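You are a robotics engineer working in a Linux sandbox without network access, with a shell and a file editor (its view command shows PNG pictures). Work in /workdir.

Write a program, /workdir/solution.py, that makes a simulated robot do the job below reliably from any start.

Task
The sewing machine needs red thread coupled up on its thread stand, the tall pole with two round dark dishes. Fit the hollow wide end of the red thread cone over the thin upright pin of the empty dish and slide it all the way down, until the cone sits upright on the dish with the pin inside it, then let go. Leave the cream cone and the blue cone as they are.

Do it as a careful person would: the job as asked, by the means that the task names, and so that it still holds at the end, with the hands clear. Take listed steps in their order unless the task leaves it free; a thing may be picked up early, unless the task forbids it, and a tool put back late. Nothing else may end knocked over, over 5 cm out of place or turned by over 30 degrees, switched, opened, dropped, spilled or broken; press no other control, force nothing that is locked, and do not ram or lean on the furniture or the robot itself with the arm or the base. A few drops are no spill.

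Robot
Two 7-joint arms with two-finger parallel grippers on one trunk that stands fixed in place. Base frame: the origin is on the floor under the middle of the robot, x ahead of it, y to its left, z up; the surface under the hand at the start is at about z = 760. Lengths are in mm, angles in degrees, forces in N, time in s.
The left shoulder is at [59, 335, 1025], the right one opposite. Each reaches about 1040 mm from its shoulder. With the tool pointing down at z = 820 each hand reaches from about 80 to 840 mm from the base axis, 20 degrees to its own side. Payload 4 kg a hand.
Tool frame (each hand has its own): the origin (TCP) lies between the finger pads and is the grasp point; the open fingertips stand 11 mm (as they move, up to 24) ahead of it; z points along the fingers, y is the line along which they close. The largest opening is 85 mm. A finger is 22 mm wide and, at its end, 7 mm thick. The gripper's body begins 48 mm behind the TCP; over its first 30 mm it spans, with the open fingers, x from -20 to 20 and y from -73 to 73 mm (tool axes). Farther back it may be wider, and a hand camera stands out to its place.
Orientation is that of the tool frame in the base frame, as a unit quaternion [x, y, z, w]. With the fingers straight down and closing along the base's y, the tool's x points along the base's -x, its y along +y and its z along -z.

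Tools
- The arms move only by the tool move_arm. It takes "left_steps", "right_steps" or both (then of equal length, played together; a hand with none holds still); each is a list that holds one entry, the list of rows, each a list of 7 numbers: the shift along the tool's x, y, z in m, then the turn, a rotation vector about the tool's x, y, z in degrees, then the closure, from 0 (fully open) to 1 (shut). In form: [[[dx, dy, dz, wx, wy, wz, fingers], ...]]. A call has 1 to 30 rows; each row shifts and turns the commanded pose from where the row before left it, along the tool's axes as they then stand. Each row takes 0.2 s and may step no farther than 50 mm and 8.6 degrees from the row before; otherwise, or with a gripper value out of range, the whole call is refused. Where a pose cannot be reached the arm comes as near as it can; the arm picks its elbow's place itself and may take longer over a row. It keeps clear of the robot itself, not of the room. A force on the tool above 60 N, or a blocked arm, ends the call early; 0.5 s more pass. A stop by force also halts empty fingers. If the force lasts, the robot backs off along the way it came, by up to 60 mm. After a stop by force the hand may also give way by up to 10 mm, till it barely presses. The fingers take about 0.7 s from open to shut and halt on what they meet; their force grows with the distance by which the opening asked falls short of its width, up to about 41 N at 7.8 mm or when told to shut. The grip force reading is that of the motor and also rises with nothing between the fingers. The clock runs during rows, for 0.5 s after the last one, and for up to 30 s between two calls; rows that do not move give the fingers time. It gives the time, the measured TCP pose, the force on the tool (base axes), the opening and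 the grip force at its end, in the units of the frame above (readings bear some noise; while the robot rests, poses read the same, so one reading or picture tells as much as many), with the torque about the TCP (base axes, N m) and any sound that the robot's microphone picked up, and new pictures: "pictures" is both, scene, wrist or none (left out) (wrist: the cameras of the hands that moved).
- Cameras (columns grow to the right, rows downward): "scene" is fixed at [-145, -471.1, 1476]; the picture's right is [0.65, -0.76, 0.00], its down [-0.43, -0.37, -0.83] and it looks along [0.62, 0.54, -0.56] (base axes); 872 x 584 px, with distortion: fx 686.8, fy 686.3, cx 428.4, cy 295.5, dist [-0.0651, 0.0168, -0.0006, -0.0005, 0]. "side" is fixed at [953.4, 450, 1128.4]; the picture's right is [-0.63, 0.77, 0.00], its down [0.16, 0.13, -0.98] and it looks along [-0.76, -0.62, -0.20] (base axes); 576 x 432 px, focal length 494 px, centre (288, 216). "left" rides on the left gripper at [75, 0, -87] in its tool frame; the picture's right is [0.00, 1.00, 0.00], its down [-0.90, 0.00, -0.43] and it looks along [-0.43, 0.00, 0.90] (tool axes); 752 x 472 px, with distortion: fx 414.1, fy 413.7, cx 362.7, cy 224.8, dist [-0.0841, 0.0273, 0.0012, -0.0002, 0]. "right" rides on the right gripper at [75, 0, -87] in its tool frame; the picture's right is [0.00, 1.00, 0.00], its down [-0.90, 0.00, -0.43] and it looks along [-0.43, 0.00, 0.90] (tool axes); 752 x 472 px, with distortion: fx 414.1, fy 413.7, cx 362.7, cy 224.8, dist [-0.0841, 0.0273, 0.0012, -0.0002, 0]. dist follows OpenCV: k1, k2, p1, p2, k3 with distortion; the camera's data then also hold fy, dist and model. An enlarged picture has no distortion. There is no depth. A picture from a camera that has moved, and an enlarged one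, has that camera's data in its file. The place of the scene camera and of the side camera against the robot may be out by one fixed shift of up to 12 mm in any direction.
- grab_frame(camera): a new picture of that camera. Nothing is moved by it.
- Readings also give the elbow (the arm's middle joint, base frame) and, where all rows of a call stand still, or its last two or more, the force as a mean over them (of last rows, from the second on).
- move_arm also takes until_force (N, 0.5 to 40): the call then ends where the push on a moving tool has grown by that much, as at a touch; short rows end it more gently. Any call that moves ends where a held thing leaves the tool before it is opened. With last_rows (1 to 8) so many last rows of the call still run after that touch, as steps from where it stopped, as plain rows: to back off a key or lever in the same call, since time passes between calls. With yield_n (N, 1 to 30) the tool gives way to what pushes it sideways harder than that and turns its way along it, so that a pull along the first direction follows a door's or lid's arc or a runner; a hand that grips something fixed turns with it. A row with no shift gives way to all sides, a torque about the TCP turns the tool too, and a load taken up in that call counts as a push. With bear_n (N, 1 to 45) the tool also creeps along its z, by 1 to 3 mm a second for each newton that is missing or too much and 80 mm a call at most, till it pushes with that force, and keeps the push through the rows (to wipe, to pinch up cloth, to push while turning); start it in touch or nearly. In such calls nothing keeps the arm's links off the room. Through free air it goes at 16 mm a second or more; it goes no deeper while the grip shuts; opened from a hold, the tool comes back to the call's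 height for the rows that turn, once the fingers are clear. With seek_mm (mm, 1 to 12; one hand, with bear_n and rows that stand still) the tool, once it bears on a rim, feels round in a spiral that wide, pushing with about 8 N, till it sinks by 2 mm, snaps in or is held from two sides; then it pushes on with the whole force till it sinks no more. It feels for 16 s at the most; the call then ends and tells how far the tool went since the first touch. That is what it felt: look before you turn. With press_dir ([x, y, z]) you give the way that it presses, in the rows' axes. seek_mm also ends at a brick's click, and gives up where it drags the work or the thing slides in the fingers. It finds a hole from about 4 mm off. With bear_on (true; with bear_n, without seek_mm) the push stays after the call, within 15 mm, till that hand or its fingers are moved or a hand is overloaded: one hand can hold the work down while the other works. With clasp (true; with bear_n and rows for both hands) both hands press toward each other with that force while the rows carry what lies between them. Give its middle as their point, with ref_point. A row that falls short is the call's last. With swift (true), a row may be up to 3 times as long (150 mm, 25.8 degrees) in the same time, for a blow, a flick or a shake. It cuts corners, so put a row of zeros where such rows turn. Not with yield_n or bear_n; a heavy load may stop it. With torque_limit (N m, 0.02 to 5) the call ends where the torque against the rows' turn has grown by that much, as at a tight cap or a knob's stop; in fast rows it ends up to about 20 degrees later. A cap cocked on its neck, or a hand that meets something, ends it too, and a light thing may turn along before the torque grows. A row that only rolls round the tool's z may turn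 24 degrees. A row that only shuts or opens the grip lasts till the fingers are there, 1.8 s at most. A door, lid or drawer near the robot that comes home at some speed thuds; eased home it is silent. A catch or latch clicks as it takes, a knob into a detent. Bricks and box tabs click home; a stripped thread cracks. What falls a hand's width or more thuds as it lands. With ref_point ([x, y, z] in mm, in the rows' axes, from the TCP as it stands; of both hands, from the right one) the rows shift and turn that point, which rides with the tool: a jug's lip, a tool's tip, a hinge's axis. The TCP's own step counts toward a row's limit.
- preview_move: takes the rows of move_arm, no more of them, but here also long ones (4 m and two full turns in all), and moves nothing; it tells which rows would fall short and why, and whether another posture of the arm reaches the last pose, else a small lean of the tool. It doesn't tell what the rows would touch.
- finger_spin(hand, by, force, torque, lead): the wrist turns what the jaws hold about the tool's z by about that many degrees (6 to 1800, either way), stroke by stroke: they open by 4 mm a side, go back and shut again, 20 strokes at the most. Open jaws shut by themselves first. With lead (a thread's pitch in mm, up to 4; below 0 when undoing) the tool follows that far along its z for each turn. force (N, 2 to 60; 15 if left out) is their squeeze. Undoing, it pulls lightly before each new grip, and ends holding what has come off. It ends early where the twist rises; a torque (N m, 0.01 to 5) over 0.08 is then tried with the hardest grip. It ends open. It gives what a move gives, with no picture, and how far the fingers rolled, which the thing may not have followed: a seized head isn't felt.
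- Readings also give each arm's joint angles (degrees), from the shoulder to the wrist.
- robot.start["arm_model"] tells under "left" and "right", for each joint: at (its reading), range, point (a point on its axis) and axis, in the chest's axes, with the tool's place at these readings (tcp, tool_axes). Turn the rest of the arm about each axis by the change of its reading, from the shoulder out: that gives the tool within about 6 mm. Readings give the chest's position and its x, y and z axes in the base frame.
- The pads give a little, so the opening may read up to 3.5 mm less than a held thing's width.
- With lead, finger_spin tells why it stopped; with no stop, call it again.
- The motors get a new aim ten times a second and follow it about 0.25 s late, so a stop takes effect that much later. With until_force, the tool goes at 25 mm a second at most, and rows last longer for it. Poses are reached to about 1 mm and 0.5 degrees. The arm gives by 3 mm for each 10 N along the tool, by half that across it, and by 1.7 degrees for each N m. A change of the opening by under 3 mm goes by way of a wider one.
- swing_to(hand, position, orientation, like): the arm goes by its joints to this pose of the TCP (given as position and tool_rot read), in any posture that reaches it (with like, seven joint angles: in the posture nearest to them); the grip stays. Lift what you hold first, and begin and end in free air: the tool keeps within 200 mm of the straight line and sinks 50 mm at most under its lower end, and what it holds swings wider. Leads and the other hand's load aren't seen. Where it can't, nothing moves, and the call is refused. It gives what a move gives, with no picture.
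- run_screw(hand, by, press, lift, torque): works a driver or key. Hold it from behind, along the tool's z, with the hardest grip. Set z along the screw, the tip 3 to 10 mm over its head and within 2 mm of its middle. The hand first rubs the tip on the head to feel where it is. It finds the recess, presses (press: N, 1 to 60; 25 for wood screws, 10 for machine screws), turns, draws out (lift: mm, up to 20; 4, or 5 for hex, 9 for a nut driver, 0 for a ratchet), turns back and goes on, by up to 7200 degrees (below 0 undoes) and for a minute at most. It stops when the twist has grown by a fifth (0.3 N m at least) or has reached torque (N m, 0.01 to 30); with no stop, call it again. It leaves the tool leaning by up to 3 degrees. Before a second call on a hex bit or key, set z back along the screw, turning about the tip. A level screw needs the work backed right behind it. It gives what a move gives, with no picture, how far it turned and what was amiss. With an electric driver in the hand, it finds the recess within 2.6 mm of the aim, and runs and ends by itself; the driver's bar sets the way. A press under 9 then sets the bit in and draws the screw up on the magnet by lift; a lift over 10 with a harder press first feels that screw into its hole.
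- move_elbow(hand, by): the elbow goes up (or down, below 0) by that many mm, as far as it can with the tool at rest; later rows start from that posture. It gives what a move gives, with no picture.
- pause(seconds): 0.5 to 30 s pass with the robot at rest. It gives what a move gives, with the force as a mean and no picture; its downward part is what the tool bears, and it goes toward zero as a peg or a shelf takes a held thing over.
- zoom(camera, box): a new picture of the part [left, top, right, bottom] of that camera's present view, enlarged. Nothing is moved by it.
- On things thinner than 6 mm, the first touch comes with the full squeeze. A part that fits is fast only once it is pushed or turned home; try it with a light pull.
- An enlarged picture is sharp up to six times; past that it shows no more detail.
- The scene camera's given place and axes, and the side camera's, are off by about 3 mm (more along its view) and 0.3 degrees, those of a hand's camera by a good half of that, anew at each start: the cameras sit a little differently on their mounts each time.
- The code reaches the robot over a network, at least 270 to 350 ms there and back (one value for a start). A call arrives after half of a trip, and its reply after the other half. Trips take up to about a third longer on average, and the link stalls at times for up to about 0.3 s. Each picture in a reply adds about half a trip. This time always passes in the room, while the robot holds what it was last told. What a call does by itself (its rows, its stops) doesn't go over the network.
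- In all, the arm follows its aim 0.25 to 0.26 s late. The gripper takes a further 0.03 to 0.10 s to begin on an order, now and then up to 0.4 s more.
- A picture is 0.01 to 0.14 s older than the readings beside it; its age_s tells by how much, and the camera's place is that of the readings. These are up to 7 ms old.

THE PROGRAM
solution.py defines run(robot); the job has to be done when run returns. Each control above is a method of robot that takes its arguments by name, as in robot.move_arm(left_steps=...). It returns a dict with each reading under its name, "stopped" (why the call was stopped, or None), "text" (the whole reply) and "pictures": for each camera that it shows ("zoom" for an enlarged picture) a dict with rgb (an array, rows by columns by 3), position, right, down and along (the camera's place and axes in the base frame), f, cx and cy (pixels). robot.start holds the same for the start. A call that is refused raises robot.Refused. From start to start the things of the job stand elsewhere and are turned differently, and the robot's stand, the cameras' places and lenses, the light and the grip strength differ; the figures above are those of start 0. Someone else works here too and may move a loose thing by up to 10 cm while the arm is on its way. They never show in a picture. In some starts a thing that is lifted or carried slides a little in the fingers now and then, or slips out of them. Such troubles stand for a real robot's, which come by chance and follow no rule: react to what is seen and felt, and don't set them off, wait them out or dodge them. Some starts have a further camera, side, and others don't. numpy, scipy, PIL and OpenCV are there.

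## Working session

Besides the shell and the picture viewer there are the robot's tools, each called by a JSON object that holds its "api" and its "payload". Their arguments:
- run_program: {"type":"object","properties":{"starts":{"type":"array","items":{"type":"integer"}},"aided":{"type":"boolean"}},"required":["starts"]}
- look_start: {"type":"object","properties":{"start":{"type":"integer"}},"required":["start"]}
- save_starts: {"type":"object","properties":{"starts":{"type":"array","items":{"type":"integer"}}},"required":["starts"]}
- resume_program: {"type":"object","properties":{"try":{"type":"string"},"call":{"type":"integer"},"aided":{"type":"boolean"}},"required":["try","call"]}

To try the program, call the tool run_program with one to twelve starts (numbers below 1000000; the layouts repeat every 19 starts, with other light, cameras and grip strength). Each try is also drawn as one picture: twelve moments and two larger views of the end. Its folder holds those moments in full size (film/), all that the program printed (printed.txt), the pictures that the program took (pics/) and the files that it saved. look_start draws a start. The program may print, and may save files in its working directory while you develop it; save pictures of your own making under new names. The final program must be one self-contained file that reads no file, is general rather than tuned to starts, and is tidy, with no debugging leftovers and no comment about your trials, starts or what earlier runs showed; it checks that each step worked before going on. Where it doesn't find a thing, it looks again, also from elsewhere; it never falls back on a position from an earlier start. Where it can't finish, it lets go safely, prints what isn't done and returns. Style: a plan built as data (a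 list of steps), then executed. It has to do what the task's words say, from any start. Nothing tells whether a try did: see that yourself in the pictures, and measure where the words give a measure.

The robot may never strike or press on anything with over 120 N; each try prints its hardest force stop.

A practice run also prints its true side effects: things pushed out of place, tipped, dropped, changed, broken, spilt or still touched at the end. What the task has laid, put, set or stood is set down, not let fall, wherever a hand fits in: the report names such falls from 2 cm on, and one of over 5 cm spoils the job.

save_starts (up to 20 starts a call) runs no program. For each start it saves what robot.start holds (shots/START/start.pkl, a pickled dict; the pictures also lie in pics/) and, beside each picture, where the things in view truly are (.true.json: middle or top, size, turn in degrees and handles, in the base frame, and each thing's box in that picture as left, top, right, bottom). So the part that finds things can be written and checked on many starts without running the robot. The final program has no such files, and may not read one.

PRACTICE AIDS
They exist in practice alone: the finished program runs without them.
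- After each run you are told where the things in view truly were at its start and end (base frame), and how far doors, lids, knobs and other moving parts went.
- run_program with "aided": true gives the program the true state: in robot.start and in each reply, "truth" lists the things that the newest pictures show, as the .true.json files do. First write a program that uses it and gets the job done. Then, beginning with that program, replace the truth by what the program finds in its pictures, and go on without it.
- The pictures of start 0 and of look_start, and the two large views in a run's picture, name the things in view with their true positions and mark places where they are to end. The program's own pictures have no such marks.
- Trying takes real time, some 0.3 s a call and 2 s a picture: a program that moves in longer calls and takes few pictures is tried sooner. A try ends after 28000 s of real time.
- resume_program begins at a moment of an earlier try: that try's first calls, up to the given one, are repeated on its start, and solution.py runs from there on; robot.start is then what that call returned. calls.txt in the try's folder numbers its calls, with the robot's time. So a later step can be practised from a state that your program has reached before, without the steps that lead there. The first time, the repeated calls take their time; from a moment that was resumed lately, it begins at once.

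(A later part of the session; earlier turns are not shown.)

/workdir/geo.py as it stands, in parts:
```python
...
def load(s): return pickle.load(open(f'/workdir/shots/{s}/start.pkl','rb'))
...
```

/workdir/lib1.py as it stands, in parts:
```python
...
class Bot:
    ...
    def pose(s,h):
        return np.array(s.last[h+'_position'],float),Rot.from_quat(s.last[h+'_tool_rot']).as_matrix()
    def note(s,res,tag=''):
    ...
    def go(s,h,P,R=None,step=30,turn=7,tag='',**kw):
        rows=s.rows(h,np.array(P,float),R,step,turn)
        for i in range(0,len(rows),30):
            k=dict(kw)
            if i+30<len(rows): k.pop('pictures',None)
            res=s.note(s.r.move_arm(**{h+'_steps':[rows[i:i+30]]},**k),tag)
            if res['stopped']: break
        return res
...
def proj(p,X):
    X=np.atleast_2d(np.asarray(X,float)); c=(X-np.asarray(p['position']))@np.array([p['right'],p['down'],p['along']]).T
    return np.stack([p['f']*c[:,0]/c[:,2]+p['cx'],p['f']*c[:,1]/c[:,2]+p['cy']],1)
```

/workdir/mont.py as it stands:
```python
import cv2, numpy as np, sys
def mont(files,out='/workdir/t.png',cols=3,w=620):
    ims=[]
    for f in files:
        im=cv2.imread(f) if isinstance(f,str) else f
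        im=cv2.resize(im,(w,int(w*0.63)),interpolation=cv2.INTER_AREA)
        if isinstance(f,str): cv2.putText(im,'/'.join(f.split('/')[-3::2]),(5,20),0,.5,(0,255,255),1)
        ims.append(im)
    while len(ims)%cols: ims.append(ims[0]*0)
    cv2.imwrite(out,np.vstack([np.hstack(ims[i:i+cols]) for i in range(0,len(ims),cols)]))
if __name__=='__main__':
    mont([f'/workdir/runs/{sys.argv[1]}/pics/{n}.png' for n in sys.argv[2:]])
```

View /workdir/t.png

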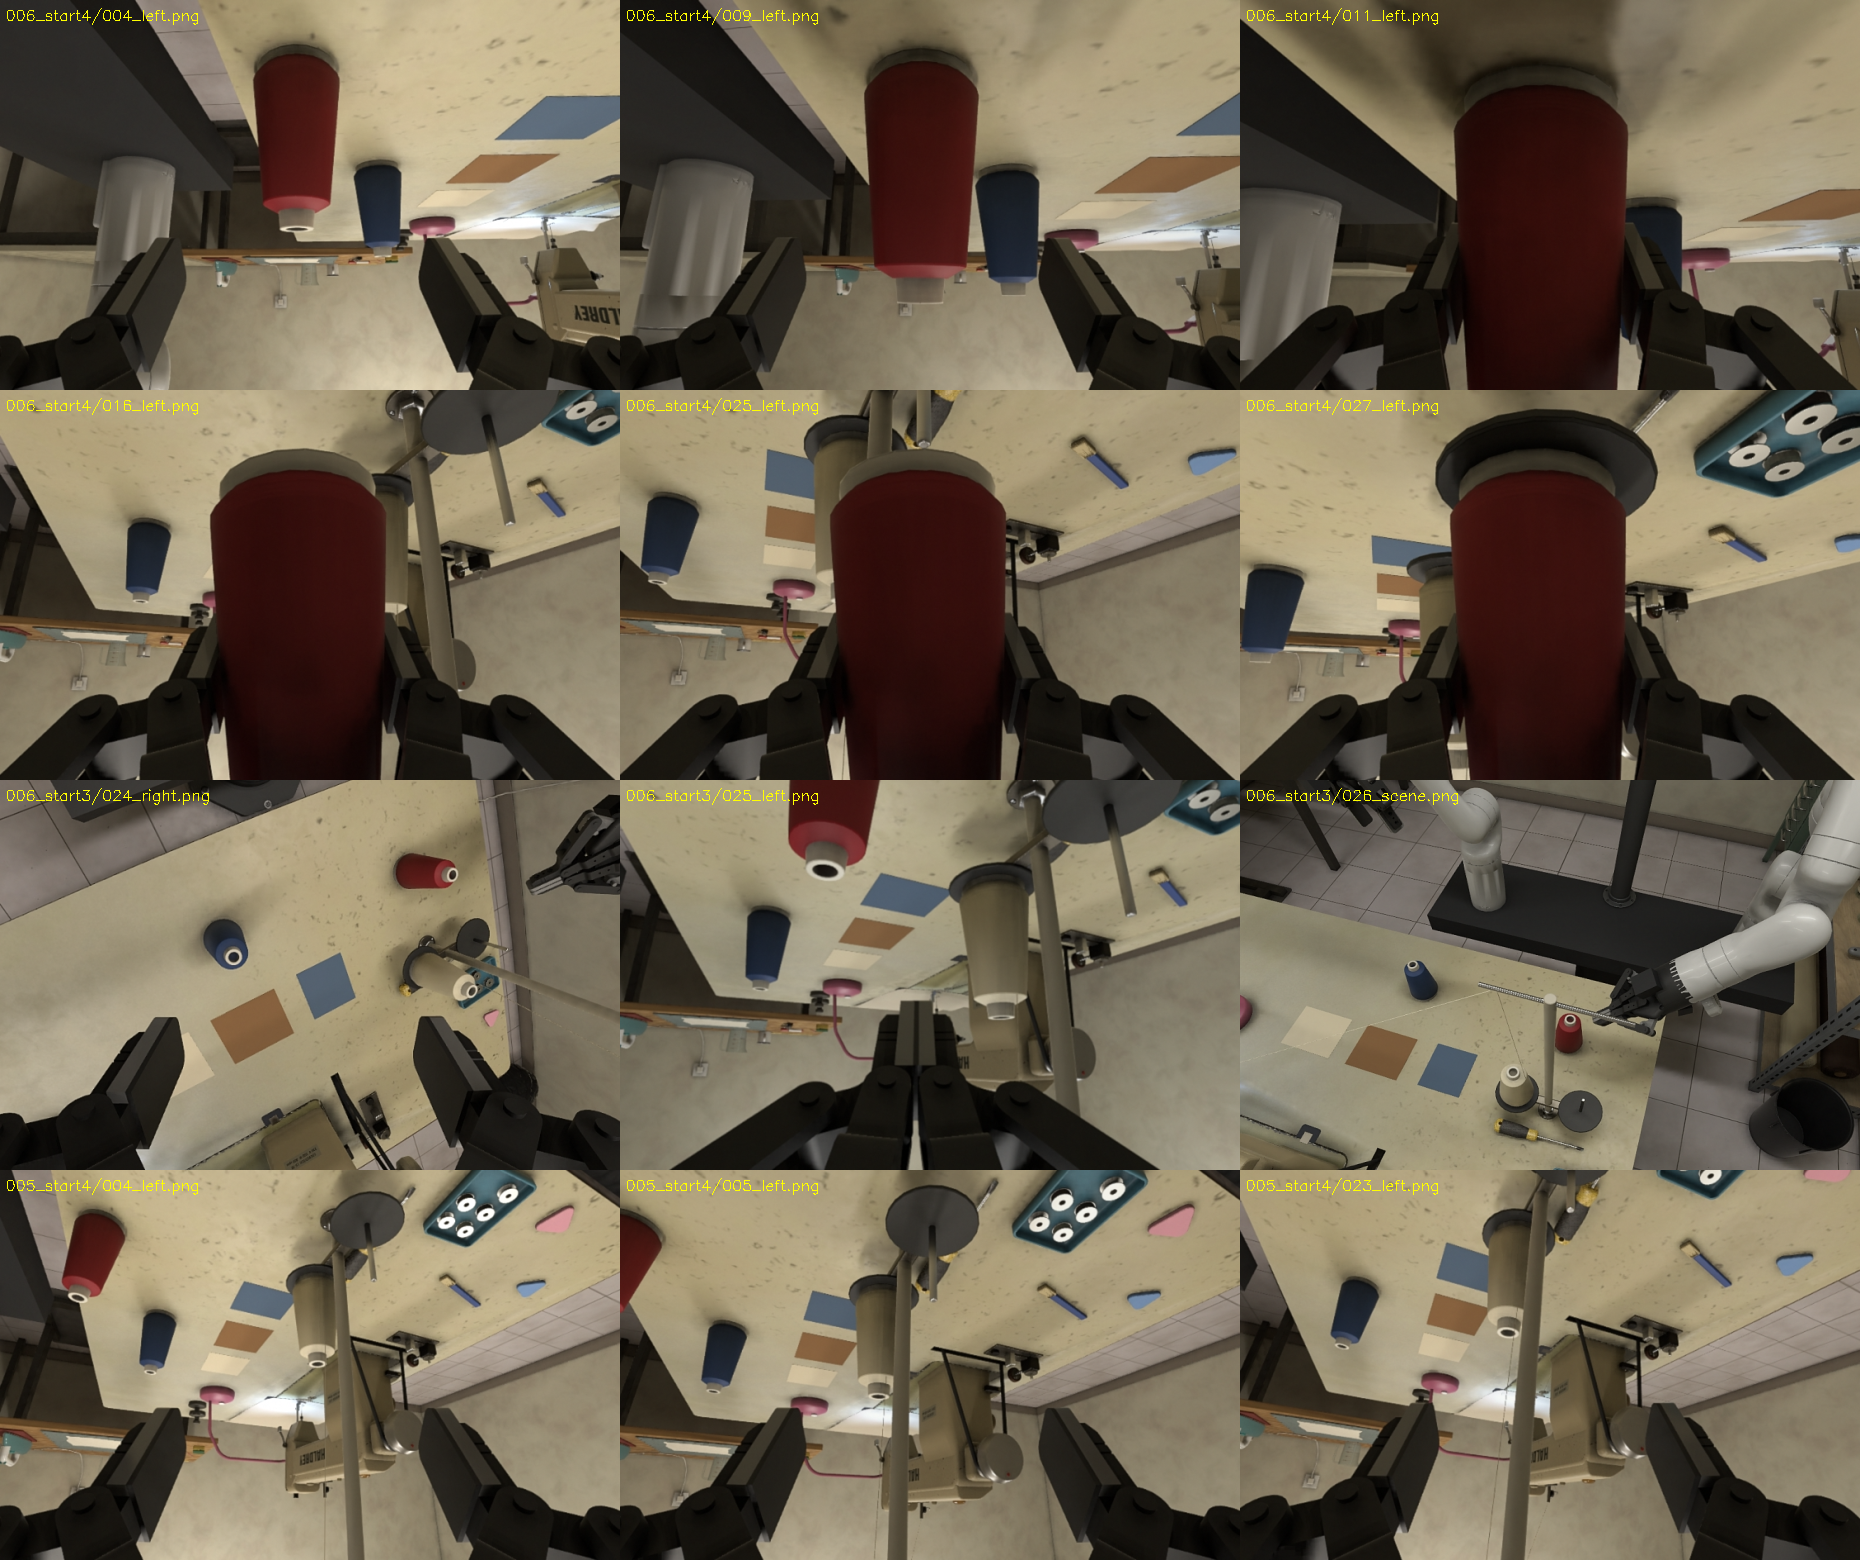

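```bash
cd /workdir; python3 - <<'E'
from geo import *
from scipy.spatial.transform import Rotation as Rot
best=[]
for s in range(38):
    d=load(s)
    for c in ('side','scene'):
        p=d['pictures'][c]
        for h in ('left','right'):
            P=np.array(d[h+'_position']); v=P+[0,0,100]-p['position']; dist=np.linalg.norm(v); v/=dist
            uv=proj(p,[P,P+[0,0,220]]); H,W=p['rgb'].shape[:2]
            if (uv>20).all() and (uv[:,0]<W-20).all() and (uv[:,1]<H-20).all(): best.append((abs(v[1]),s,c,h,dist))
best.sort(reverse=True); print(best[:6])
ims=[]
for _,s,c,h,_ in best[:3]:
    d=load(s); p=d['pictures'][c]; P=np.array(d[h+'_position']); R=Rot.from_quat(d[h+'_tool_rot']).as_matrix()
    # rectify onto tool x-z plane
    xs=np.arange(-120,120,.4); zs=np.arange(-330,40,.4)
    X,Z=np.meshgrid(xs,zs); W=P+np.stack([X,0*X,Z],-1).reshape(-1,3)@R.T
    uv=proj(p,W).reshape(*X.shape,2).astype(np.float32)
    im=cv2.remap(p['rgb'][:,:,::-1],uv[...,0],uv[...,1],cv2.INTER_CUBIC); im=np.clip(im*1.8,0,255).astype(np.uint8)
    for x in range(-100,101,25): cv2.line(im,(int((x+120)/.4),0),(int((x+120)/.4),1000),(0,120,0)); cv2.putText(im,str(x),(int((x+120)/.4),12),0,.4,(0,255,255))
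    for z in range(-300,26,25): cv2.line(im,(0,int((z+330)/.4)),(1000,int((z+330)/.4)),(0,120,0)); cv2.putText(im,str(z),(0,int((z+330)/.4)),0,.4,(0,255,255))
    ims.append(im)
cv2.imwrite('t.png',np.hstack(ims))
E
cat lib1.py > solution.py; cat >> solution.py <<'E'
import time
def run(robot):
    for rows in ([[0,0,.1,0,0,0,0]],[[0,0,.1,0,0,0,0],[0,0,0,0,0,100,0],[0,0,0,0,0,100,0]],[[0,0,.1,0,0,0,0],[-.8,0,0,0,0,0,0]],[[0,0,0,0,0,-170,0],[0,0,0,0,0,-125,0],[0,0,0,0,45,0,0]], [[0,0,0,0,0,-295,0]]):
        t=time.time()
        try:
            r=robot.preview_move(left_steps=[rows]); print(dict(r), time.time()-t)
        except robot.Refused as e: print('refused',e)
    print(robot.pause(seconds=.5)['clock'])
    r=robot.move_arm(left_steps=[[[0,0,0,0,0,-24,0]]*8]); print({k:v for k,v in r.items() if k not in('text','truth')})
    r=robot.grab_frame(camera='left'); print(r.keys())
    try: robot.grab_frame(camera='foo')
    except robot.Refused as e: print('refused',e)
E
```

```text
[(np.float64(0.8984701460248036), 10, 'side', 'left', np.float64(854.5637308006934)), (np.float64(0.8950612182755686), 21, 'side', 'left', np.float64(1185.6172274389405)), (np.float64(0.8403740786661168), 19, 'side', 'left', np.float64(1181.3786564857178)), (np.float64(0.8229979572966543), 30, 'scene', 'left', np.float64(1104.8630096079785)), (np.float64(0.7721563360683301), 6, 'scene', 'left', np.float64(1090.5822573286252)), (np.float64(0.7675349150152655), 29, 'side', 'right', np.float64(1137.668115049376))]
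```

View /workdir/t.png

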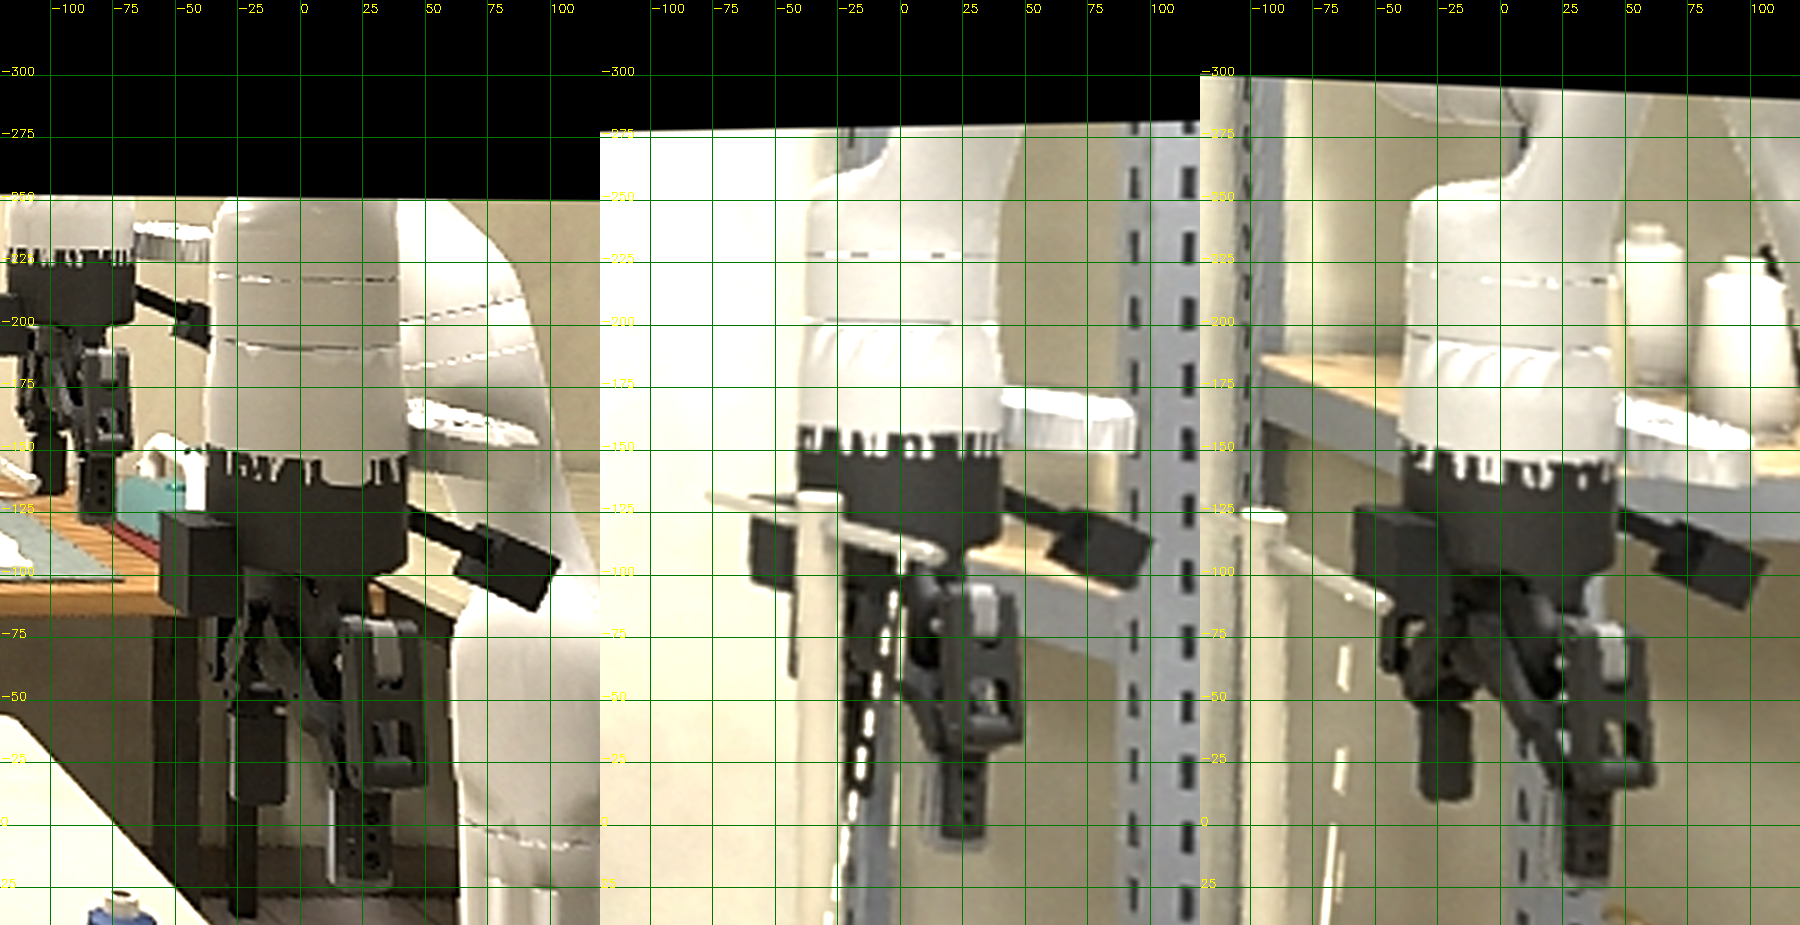

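{"api": "run_program", "payload": {"starts": [1], "aided": true}}

```text
start 1: the program ran to its end; ended at 8 s after 9 calls; force stops 0; side effects: none; picture: runs/007_start1/film.png
truly, at the start (base frame, mm): thread cone middle [452.0, -75.0, 818.0], turned 77.0 degrees; right thread stand dish top [580.0, 110.0, 824.0], turned 90.0 degrees; thread cone middle [395.0, -300.0, 818.0], turned 90.0 degrees; thread cone middle [580.0, -10.0, 882.0], turned 90.0 degrees; test swatch middle [560.0, -170.0, 760.0]; pocket facing middle [565.0, -320.0, 760.0]
truly, at the end (base frame, mm): thread cone middle [452.0, -75.0, 818.0], turned 77.0 degrees; right thread stand dish top [580.0, 110.0, 824.0], turned 90.0 degrees; thread cone middle [395.0, -300.0, 818.0], turned 90.0 degrees; thread cone middle [580.0, -10.0, 882.0], turned 90.0 degrees; test swatch middle [560.0, -170.0, 760.0]; pocket facing middle [565.0, -320.0, 760.0]
'name': 'thread cone', 'centre': [580.0, -10.0, 882.0], 'size': [62.0, 62.0, 116.0], 'yaw': 90.0, 'tilt': 0, 'foot_top_z': [824.0, 940.0]}, {'name': 'test swatch', 'centre': [560.0, -170.0, 760.0], 'corners': [[510.0, -125.0, 760.0], [510.0, -215.0, 760.0], [610.0, -215.0, 760.0], [610.0, -125.0, 760.0]], 'top_z': 760.0}, {'name': 'pocket facing', 'centre': [565.0, -320.0, 760.0], 'corners': [[515.0, -260.0, 760.0], [515.0, -380.0, 760.0], [615.0, -380.0, 760.0], [615.0, -260.0, 760.0]], 'top_z': 760.0}], 'pictures': {}} 1.6102948188781738
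{'stopped': None, 'text': 'every row is in reach', 'every row is in reach': '', 'truth': [{'name': 'thread cone', 'centre': [452.0, -75.0, 818.0], 'size': [62.0, 62.0, 116.0], 'yaw': 77.0, 'tilt': 0, 'foot_top_z': [760.0, 876.0]}, {'name': 'right thread stand dish', 'top': [580.0, 110.0, 824.0], 'size': [76.0, 76.0], 'yaw': 90.0}, {'name': 'thread cone', 'centre': [395.0, -300.0, 818.0], 'size': [62.0, 62.0, 116.0], 'yaw': 90.0, 'tilt': 0, 'foot_top_z': [760.0, 876.0]}, {'name': 'thread cone', 'centre': [580.0, -10.0, 882.0], 'size': [62.0, 62.0, 116.0], 'yaw': 90.0, 'tilt': 0, 'foot_top_z': [824.0, 940.0]}, {'name': 'test swatch', 'centre': [560.0, -170.0, 760.0], 'corners': [[510.0, -125.0, 760.0], [510.0, -215.0, 760.0], [610.0, -215.0, 760.0], [610.0, -125.0, 760.0]], 'top_z': 760.0}, {'name': 'pocket facing', 'centre': [565.0, -320.0, 760.0], 'corners': [[515.0, -260.0, 760.0], [515.0, -380.0, 760.0], [615.0, -380.0, 760.0], [615.0, -260.0, 760.0]], 'top_z': 760.0}], 'pictures': {}} 0.5969138145446777
2.9
{'stopped': None, 'clock': 7.1, 'left_position': [332.1, 176.1, 1178.0], 'left_tool_rot': [0.994, 0.105, 0.001, 0.0], 'left_force': [0.2, -0.6, -0.3], 'left_moment': [0.03, 0.02, 0.02], 'left_gripper_width': 85.3, 'left_grasp_force': 0.1, 'left_joint angles': [26.4, 0.2, -3.0, 82.1, 0.1, 97.7, -41.4], 'left_elbow': [64.5, 335.6, 1442.7], 'right_position': [412.5, -202.9, 1101.8], 'right_tool_rot': [0.0, 1.0, 0.0, 0.0], 'right_force': [0.5, 0.3, 0.5], 'right_moment': [-0.01, -0.01, 0.0], 'right_gripper_width': 85.2, 'right_grasp_force': 0.0, 'right_joint angles': [-28.8, 18.5, -66.7, 85.5, 17.0, 87.1, 142.4], 'right_elbow': [165.8, -399.5, 1426.1], "left joints allow a turn about the tool's z of": [210.0, -130.0], 'chest position': [0.1, 0.2, 1024.9], 'chest axes':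 [[1.0, 0.0, 0.0], [0.0, 1.0, 0.0], [0.0, 0.0, 1.0]], 'pictures': {}}
dict_keys(['stopped', 'text', 'taken', 'truth', 'pictures'])
refused no such camera
```

```bash
cd /workdir && ls && cat geo.py cal.py cal2.py && cat lib1.py && cat runs/007_start1/printed.txt | head -60
```

```text
cal.py
cal2.py
geo.py
k2.py
k3.py
kin.py
lib0.py
lib1.py
m_left_0.png
m_left_1.png
m_right_0.png
m_right_1.png
m_scene_0.png
m_scene_1.png
m_side_0.png
m_side_1.png
mont.py
pics
runs
shots
show.py
solution.py
start0
summ.py
t.png
t_1.png
t_4.png
t_5.png
t_9.png
import pickle, json, glob, numpy as np, cv2
def load(s): return pickle.load(open(f'/workdir/shots/{s}/start.pkl','rb'))
def Rof(p): return np.array([p['right'],p['down'],p['along']],float)
def Kof(p): return np.array([[p['f'],0,p['cx']],[0,p.get('fy',p['f']),p['cy']],[0,0,1.]])
def proj(p,X):
    X=np.atleast_2d(np.asarray(X,float)); c=(X-np.asarray(p['position']))@Rof(p).T
    x=c[:,0]/c[:,2]; y=c[:,1]/c[:,2]
    k1,k2,p1,p2,k3=p.get('dist',[0]*5)
    r2=x*x+y*y; k=1+k1*r2+k2*r2*r2+k3*r2**3
    xd=x*k+2*p1*x*y+p2*(r2+2*x*x); yd=y*k+p1*(r2+2*y*y)+2*p2*x*y
    return np.stack([p['f']*xd+p['cx'],p.get('fy',p['f'])*yd+p['cy']],1)
def ray(p,uv):
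    uv=np.atleast_2d(np.asarray(uv,float))
    n=cv2.undistortPoints(uv[:,None,:],Kof(p),np.asarray(p.get('dist',[0]*5),float))[:,0]
    d=np.c_[n,np.ones(len(n))]@Rof(p)
    return d/np.linalg.norm(d,axis=1,keepdims=True)
def tri(obs):
    A=np.zeros((3,3));b=np.zeros(3)
    for p,uv in obs:
        d=ray(p,uv)[0];M=np.eye(3)-np.outer(d,d);A+=M;b+=M@np.asarray(p['position'])
    return np.linalg.solve(A,b)
def truth(s):
    th={}
    for f in glob.glob(f'/workdir/shots/{s}/pics/*.true.json'):
        for t in json.load(open(f))['things']:
            th[(t['name'],tuple(t.get('centre',t.get('top',[]))))]=t
    dish=[k[1] for k in th if 'dish' in k[0]][0]
    cones=[k[1] for k in th if 'cone' in k[0]]
    red=[c for c in cones if c[2]<850 and not (abs(c[0]-dish[0]+185)<1 and abs(c[1]-dish[1]+410)<1)][0]
    return np.array(red),np.array(dish)
from geo import *
from scipy.optimize import least_squares
def pic(run,name):
    p=json.load(open(f'/workdir/runs/{run}/pics/{name}.json')); p['rgb']=cv2.imread(f'/workdir/runs/{run}/pics/{name}.png')[:,:,::-1].copy(); return p
def redness(rgb):
    f=cv2.GaussianBlur(rgb.astype(np.float32),(0,0),0.8)
    r,g,b=f[...,0],f[...,1],f[...,2]
    return (r-np.maximum(g,b))/(r+8)
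if __name__=='__main__':
    ims=[]
    for run,n in [('003_start9','005_left'),('003_start9','009_left'),('003_start9','039_left'),('002_start9','016_left')]:
        p=pic(run,n); ims+= [p['rgb'][:,:,::-1].copy(), cv2.applyColorMap(np.clip(redness(p['rgb'])*255,0,255).astype(np.uint8),cv2.COLORMAP_JET)]
    for s,c in [(0,'right'),(7,'right'),(2,'scene'),(0,'left')]:
        p=load(s)['pictures'][c]; ims+= [p['rgb'][:,:,::-1].copy(), cv2.applyColorMap(np.clip(redness(p['rgb'])*255,0,255).astype(np.uint8),cv2.COLORMAP_JET)]
    from mont import mont
    mont(ims,cols=4,w=480)
    p=pic('003_start9','005_left')['rgb']
    for nm,(x,y) in dict(red=(370,150),redtop=(345,238),blue=(420,260),cloth=(680,115),brown=(590,215),pink=(490,310),table=(250,60),nub=(368,255)).items(): print(nm,p[y,x])
from cal import *
def contour(p):
    m=(redness(p['rgb'])>0.28).astype(np.uint8)
    m=cv2.morphologyEx(m,cv2.MORPH_OPEN,np.ones((3,3)))
    n,lab,st,_=cv2.connectedComponentsWithStats(m)
    hi=redness(p['rgb'])>0.5
    k=np.argmax(np.bincount(lab[hi],minlength=n)[1:])+1
    c=max(cv2.findContours((lab==k).astype(np.uint8),cv2.RETR_EXTERNAL,cv2.CHAIN_APPROX_NONE)[0],key=len)[:,0].astype(float)
    H,W=m.shape
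    c=c[(c[:,0]>2)&(c[:,0]<W-3)&(c[:,1]>2)&(c[:,1]<H-3)]
    d=ray(p,c)@Rof(p).T
    return d[:,:2]/d[:,2:]*p['f']
A=np.linspace(0,2*np.pi,48,endpoint=False)
def hull(p,foot,prof):
    P=np.vstack([np.c_[r*np.cos(A),r*np.sin(A),np.full(len(A),z)] for z,r in prof])+foot
    c=(P-p['position'])@Rof(p).T; q=c[:,:2]/c[:,2:]*p['f']
    return q[cv2.convexHull(q.astype(np.float32),returnPoints=False)[:,0]]
def sd(h,pts):
    e=np.roll(h,-1,0)-h; n=np.c_[e[:,1],-e[:,0]]; n/=np.linalg.norm(n,axis=1,keepdims=True)+1e-12
    return (pts@n.T-(n*h).sum(1)).max(1)+0.5
obs=[(pic('003_start9',n),np.array(f,float)) for n,f in [('004_left',(358,-133,760)),('005_left',(358,-133,760)),('006_left',(358,-133,760)),('008_left',(358,-133,760)),('038_left',(581,109,824)),('039_left',(581,109,824)),('000_right',(358,-133,760))]]
obs+= [(pic('002_start9',n),np.array(f,float)) for n,f in [('004_left',(358,-133,760)),('005_left',(401,-68,760))]]
cs=[contour(p) for p,_ in obs]
def res(x):
    prof=x[:8].reshape(4,2); out=[]
    for i,((p,f),c) in enumerate(zip(obs,cs)):
        out.append(sd(hull(p,f+x[8+3*i:11+3*i],prof),c))
    return np.r_[np.concatenate(out),x[8:]*1.5]
x0=np.r_[5,28,13,31,98,22,104,11,np.zeros(3*len(obs))]
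r=least_squares(res,x0,loss='cauchy',f_scale=1,diff_step=None)
np.set_printoptions(precision=1,suppress=True)
print(r.x[:8].reshape(4,2)); print(r.x[8:].reshape(-1,3)); print(np.percentile(abs(r.fun),[50,80,90]))
ims=[]
for i,((p,f),c) in enumerate(zip(obs,cs)):
    im=np.zeros((472,752,3),np.uint8)
    for q in c: cv2.circle(im,(int(q[0]+376),int(q[1]+236)),1,(0,0,255))
    cv2.polylines(im,[(hull(p,f+r.x[8+3*i:11+3*i],r.x[:8].reshape(4,2))+[376,236]).astype(np.int32)],True,(0,255,0))
    ims.append(im)
from mont import mont
mont(ims)
for s in range(38):
    try: d=load(s)
    except: continue
    red,dish=truth(s); out=[]
    for c,p in d['pictures'].items():
        def at(X):
            u,v=proj(p,X)[0].astype(int)
            H,W=p['rgb'].shape[:2]
            return np.median(p['rgb'][v-1:v+2,u-1:u+2].reshape(-1,3),0).astype(int) if 2<u<W-3 and 2<v<H-3 else None
        if c in('right','scene'): out.append(f"{c} red{at(red+[0,0,-30])} tab{at([dish[0]-110,dish[1]-260,760])} dish{at(dish+[-20,10,0])}")
    print(s,len(d['pictures']),red,dish,' '.join(out), d['pictures']['left']['f'])
import numpy as np, pickle
from scipy.spatial.transform import Rotation as Rot
np.set_printoptions(precision=1,suppress=True,linewidth=200)
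def tool(yaw,pitch,roll=0):
    y,p=np.radians([yaw,pitch])
    z=np.array([np.cos(y)*np.cos(p),np.sin(y)*np.cos(p),-np.sin(p)])
    x=np.array([np.cos(y)*np.sin(p),np.sin(y)*np.sin(p),np.cos(p)])
    return np.stack([x,np.cross(z,x),z],1)@Rot.from_euler('z',roll,degrees=True).as_matrix()
class Bot:
    def __init__(s,robot):
        s.r=robot; s.last=robot.start; s.grip={'left':0.,'right':0.}; s.n=0
    def pose(s,h):
        return np.array(s.last[h+'_position'],float),Rot.from_quat(s.last[h+'_tool_rot']).as_matrix()
    def note(s,res,tag=''):
        if 'left_position' in res: s.last=res
        with open('log.txt','a') as f:
            print('---',tag,'stopped',res.get('stopped'),file=f); print(res['text'],file=f)
            for t in res.get('truth') or []:
                if 'cone' in t['name']: print('   TRUE',t,file=f)
        return res
    def rows(s,h,P,R=None,step=30,turn=7):
        p0,R0=s.pose(h)
        if R is None: R=R0
        w=Rot.from_matrix(R0.T@R).as_rotvec()
        n=int(max(1,np.ceil(np.linalg.norm(P-p0)/step),np.ceil(np.degrees(np.linalg.norm(w))/turn)))
        out=[];Rc=R0
        for i in range(n):
            d=Rc.T@((P-p0)/n)/1000
            out.append([*map(float,d),*map(float,np.degrees(w/n)),float(s.grip[h])])
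            Rc=Rc@Rot.from_rotvec(w/n).as_matrix()
        return out
    def go(s,h,P,R=None,step=30,turn=7,tag='',**kw):
        rows=s.rows(h,np.array(P,float),R,step,turn)
        for i in range(0,len(rows),30):
            k=dict(kw)
            if i+30<len(rows): k.pop('pictures',None)
            res=s.note(s.r.move_arm(**{h+'_steps':[rows[i:i+30]]},**k),tag)
            if res['stopped']: break
        return res
    def fingers(s,h,c,tag='',**kw):
        s.grip[h]=c
        return s.note(s.r.move_arm(**{h+'_steps':[[[0,0,0,0,0,0,c]]*2]},**kw),tag)
    def swing(s,h,P,R,like=None,tag=''):
        k={} if like is None else {'like':list(map(float,like))}
        return s.note(s.r.swing_to(hand=h,position=list(map(float,P)),orientation=list(map(float,Rot.from_matrix(R).as_quat())),**k),tag)
    def grab(s,c,tag=''):
        return s.note(s.r.grab_frame(camera=c),tag+c)
    def zoom(s,c,box,tag=''):
        return s.note(s.r.zoom(camera=c,box=list(map(int,box))),tag+'zoom'+c)
def proj(p,X):
    X=np.atleast_2d(np.asarray(X,float)); c=(X-np.asarray(p['position']))@np.array([p['right'],p['down'],p['along']]).T
    return np.stack([p['f']*c[:,0]/c[:,2]+p['cx'],p['f']*c[:,1]/c[:,2]+p['cy']],1)
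{'stopped': None, 'text': 'every row is in reach', 'every row is in reach': '', 'truth': [{'name': 'thread cone', 'centre': [452.0, -75.0, 818.0], 'size': [62.0, 62.0, 116.0], 'yaw': 77.0, 'tilt': 0, 'foot_top_z': [760.0, 876.0]}, {'name': 'right thread stand dish', 'top': [580.0, 110.0, 824.0], 'size': [76.0, 76.0], 'yaw': 90.0}, {'name': 'thread cone', 'centre': [395.0, -300.0, 818.0], 'size': [62.0, 62.0, 116.0], 'yaw': 90.0, 'tilt': 0, 'foot_top_z': [760.0, 876.0]}, {'name': 'thread cone', 'centre': [580.0, -10.0, 882.0], 'size': [62.0, 62.0, 116.0], 'yaw': 90.0, 'tilt': 0, 'foot_top_z': [824.0, 940.0]}, {'name': 'test swatch', 'centre': [560.0, -170.0, 760.0], 'corners': [[510.0, -125.0, 760.0], [510.0, -215.0, 760.0], [610.0, -215.0, 760.0], [610.0, -125.0, 760.0]], 'top_z': 760.0}, {'name': 'pocket facing', 'centre': [565.0, -320.0, 760.0], 'corners': [[515.0, -260.0, 760.0], [515.0, -380.0, 760.0], [615.0, -380.0, 760.0], [615.0, -260.0, 760.0]], 'top_z': 760.0}], 'pictures': {}} 0.677135705947876
{'stopped': None, 'text': 'left hand would fall short: row 3 (row 3: joint 6, 7 at its end (1 is at the shoulder); short by 1.0 mm and 100.0 degrees; another posture of the arm reaches the last pose)', 'left hand would fall short': 'row 3 (row 3: joint 6, 7 at its end (1 is at the shoulder); short by 1.0 mm and 100.0 degrees; another posture of the arm reaches the last pose)', 'truth': [{'name': 'thread cone', 'centre': [452.0, -75.0, 818.0], 'size': [62.0, 62.0, 116.0], 'yaw': 77.0, 'tilt': 0, 'foot_top_z': [760.0, 876.0]}, {'name': 'right thread stand dish', 'top': [580.0, 110.0, 824.0], 'size': [76.0, 76.0], 'yaw': 90.0}, {'name': 'thread cone', 'centre': [395.0, -300.0, 818.0], 'size': [62.0, 62.0, 116.0], 'yaw': 90.0, 'tilt': 0, 'foot_top_z': [760.0, 876.0]}, {'name':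 'thread cone', 'centre': [580.0, -10.0, 882.0], 'size': [62.0, 62.0, 116.0], 'yaw': 90.0, 'tilt': 0, 'foot_top_z': [824.0, 940.0]}, {'name': 'test swatch', 'centre': [560.0, -170.0, 760.0], 'corners': [[510.0, -125.0, 760.0], [510.0, -215.0, 760.0], [610.0, -215.0, 760.0], [610.0, -125.0, 760.0]], 'top_z': 760.0}, {'name': 'pocket facing', 'centre': [565.0, -320.0, 760.0], 'corners': [[515.0, -260.0, 760.0], [515.0, -380.0, 760.0], [615.0, -380.0, 760.0], [615.0, -260.0, 760.0]], 'top_z': 760.0}], 'pictures': {}} 1.0891776084899902
{'stopped': None, 'text': 'left hand would fall short: row 2 (row 2: joint 6 at its end (1 is at the shoulder); short by 452.0 mm and 0.0 degrees; no clear posture reaches the last pose from here)', 'left hand would fall short': 'row 2 (row 2: joint 6 at its end (1 is at the shoulder); short by 452.0 mm and 0.0 degrees; no clear posture reaches the last pose from here)', 'truth': [{'name': 'thread cone', 'centre': [452.0, -75.0, 818.0], 'size': [62.0, 62.0, 116.0], 'yaw': 77.0, 'tilt': 0, 'foot_top_z': [760.0, 876.0]}, {'name': 'right thread stand dish', 'top': [580.0, 110.0, 824.0], 'size': [76.0, 76.0], 'yaw': 90.0}, {'name': 'thread cone', 'centre': [395.0, -300.0, 818.0], 'size': [62.0, 62.0, 116.0], 'yaw': 90.0, 'tilt': 0, 'foot_top_z': [760.0, 876.0]}, {'name': 'thread cone', 'centre': [580.0, -10.0, 882.0], 'size': [62.0, 62.0, 116.0], 'yaw': 90.0, 'tilt': 0, 'foot_top_z': [824.0, 940.0]}, {'name': 'test swatch', 'centre': [560.0, -170.0, 760.0], 'corners': [[510.0, -125.0, 760.0], [510.0, -215.0, 760.0], [610.0, -215.0, 760.0], [610.0, -125.0, 760.0]], 'top_z': 760.0}, {'name': 'pocket facing', 'centre': [565.0, -320.0, 760.0], 'corners': [[515.0, -260.0, 760.0], [515.0, -380.0, 760.0], [615.0, -380.0, 760.0], [615.0, -260.0, 760.0]],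 'top_z': 760.0}], 'pictures': {}} 1.2560005187988281
{'stopped': None, 'text': 'left hand would fall short: row 3 (row 3: joint 6 at its end (1 is at the shoulder); short by 0.0 mm and 18.0 degrees; no clear posture reaches the last pose from here; it does with the tool turned by [4.0, -10.0, -11.0] degrees about the base axes)', 'left hand would fall short': 'row 3 (row 3: joint 6 at its end (1 is at the shoulder); short by 0.0 mm and 18.0 degrees; no clear posture reaches the last pose from here; it does with the tool turned by [4.0, -10.0, -11.0] degrees about the base axes)', 'truth': [{'name': 'thread cone', 'centre': [452.0, -75.0, 818.0], 'size': [62.0, 62.0, 116.0], 'yaw': 77.0, 'tilt': 0, 'foot_top_z': [760.0, 876.0]}, {'name': 'right thread stand dish', 'top': [580.0, 110.0, 824.0], 'size': [76.0, 76.0], 'yaw': 90.0}, {'name': 'thread cone', 'centre': [395.0, -300.0, 818.0], 'size': [62.0, 62.0, 116.0], 'yaw': 90.0, 'tilt': 0, 'foot_top_z': [760.0, 876.0]}, {'name': 'thread cone', 'centre': [580.0, -10.0, 882.0], 'size': [62.0, 62.0, 116.0], 'yaw': 90.0, 'tilt': 0, 'foot_top_z': [824.0, 940.0]}, {'name': 'test swatch', 'centre': [560.0, -170.0, 760.0], 'corners': [[510.0, -125.0, 760.0], [510.0, -215.0, 760.0], [610.0, -215.0, 760.0], [610.0, -125.0, 760.0]], 'top_z': 760.0}, {'name': 'pocket facing', 'centre': [565.0, -320.0, 760.0], 'corners': [[515.0, -260.0, 760.0], [515.0, -380.0, 760.0], [615.0, -380.0, 760.0], [615.0, -260.0, 760.0]], 'top_z': 760.0}], 'pictures': {}} 1.6102948188781738
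{'stopped': None, 'text': 'every row is in reach', 'every row is in reach': '', 'truth': [{'name': 'thread cone', 'centre': [452.0, -75.0, 818.0], 'size': [62.0, 62.0, 116.0], 'yaw': 77.0, 'tilt': 0, 'foot_top_z': [760.0, 876.0]}, {'name': 'right thread stand dish', 'top': [580.0, 110.0, 824.0], 'size': [76.0, 76.0], 'yaw': 90.0}, {'name': 'thread cone', 'centre': [395.0, -300.0, 818.0], 'size': [62.0, 62.0, 116.0], 'yaw': 90.0, 'tilt': 0, 'foot_top_z': [760.0, 876.0]}, {'name': 'thread cone', 'centre': [580.0, -10.0, 882.0], 'size': [62.0, 62.0, 116.0], 'yaw': 90.0, 'tilt': 0, 'foot_top_z': [824.0, 940.0]}, {'name': 'test swatch', 'centre': [560.0, -170.0, 760.0], 'corners': [[510.0, -125.0, 760.0], [510.0, -215.0, 760.0], [610.0, -215.0, 760.0], [610.0, -125.0, 760.0]], 'top_z': 760.0}, {'name': 'pocket facing', 'centre': [565.0, -320.0, 760.0], 'corners': [[515.0, -260.0, 760.0], [515.0, -380.0, 760.0], [615.0, -380.0, 760.0], [615.0, -260.0, 760.0]], 'top_z': 760.0}], 'pictures': {}} 0.5969138145446777
2.9
{'stopped': None, 'clock': 7.1, 'left_position': [332.1, 176.1, 1178.0], 'left_tool_rot': [0.994, 0.105, 0.001, 0.0], 'left_force': [0.2, -0.6, -0.3], 'left_moment': [0.03, 0.02, 0.02], 'left_gripper_width': 85.3, 'left_grasp_force': 0.1, 'left_joint angles': [26.4, 0.2, -3.0, 82.1, 0.1, 97.7, -41.4], 'left_elbow': [64.5, 335.6, 1442.7], 'right_position': [412.5, -202.9, 1101.8], 'right_tool_rot': [0.0, 1.0, 0.0, 0.0], 'right_force': [0.5, 0.3, 0.5], 'right_moment': [-0.01, -0.01, 0.0], 'right_gripper_width': 85.2, 'right_grasp_force': 0.0, 'right_joint angles': [-28.8, 18.5, -66.7, 85.5, 17.0, 87.1, 142.4], 'right_elbow': [165.8, -399.5, 1426.1], "left joints allow a turn about the tool's z of": [210.0, -130.0], 'chest position': [0.1, 0.2, 1024.9], 'chest axes':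 [[1.0, 0.0, 0.0], [0.0, 1.0, 0.0], [0.0, 0.0, 1.0]], 'pictures': {}}
dict_keys(['stopped', 'text', 'taken', 'truth', 'pictures'])
refused no such camera
```

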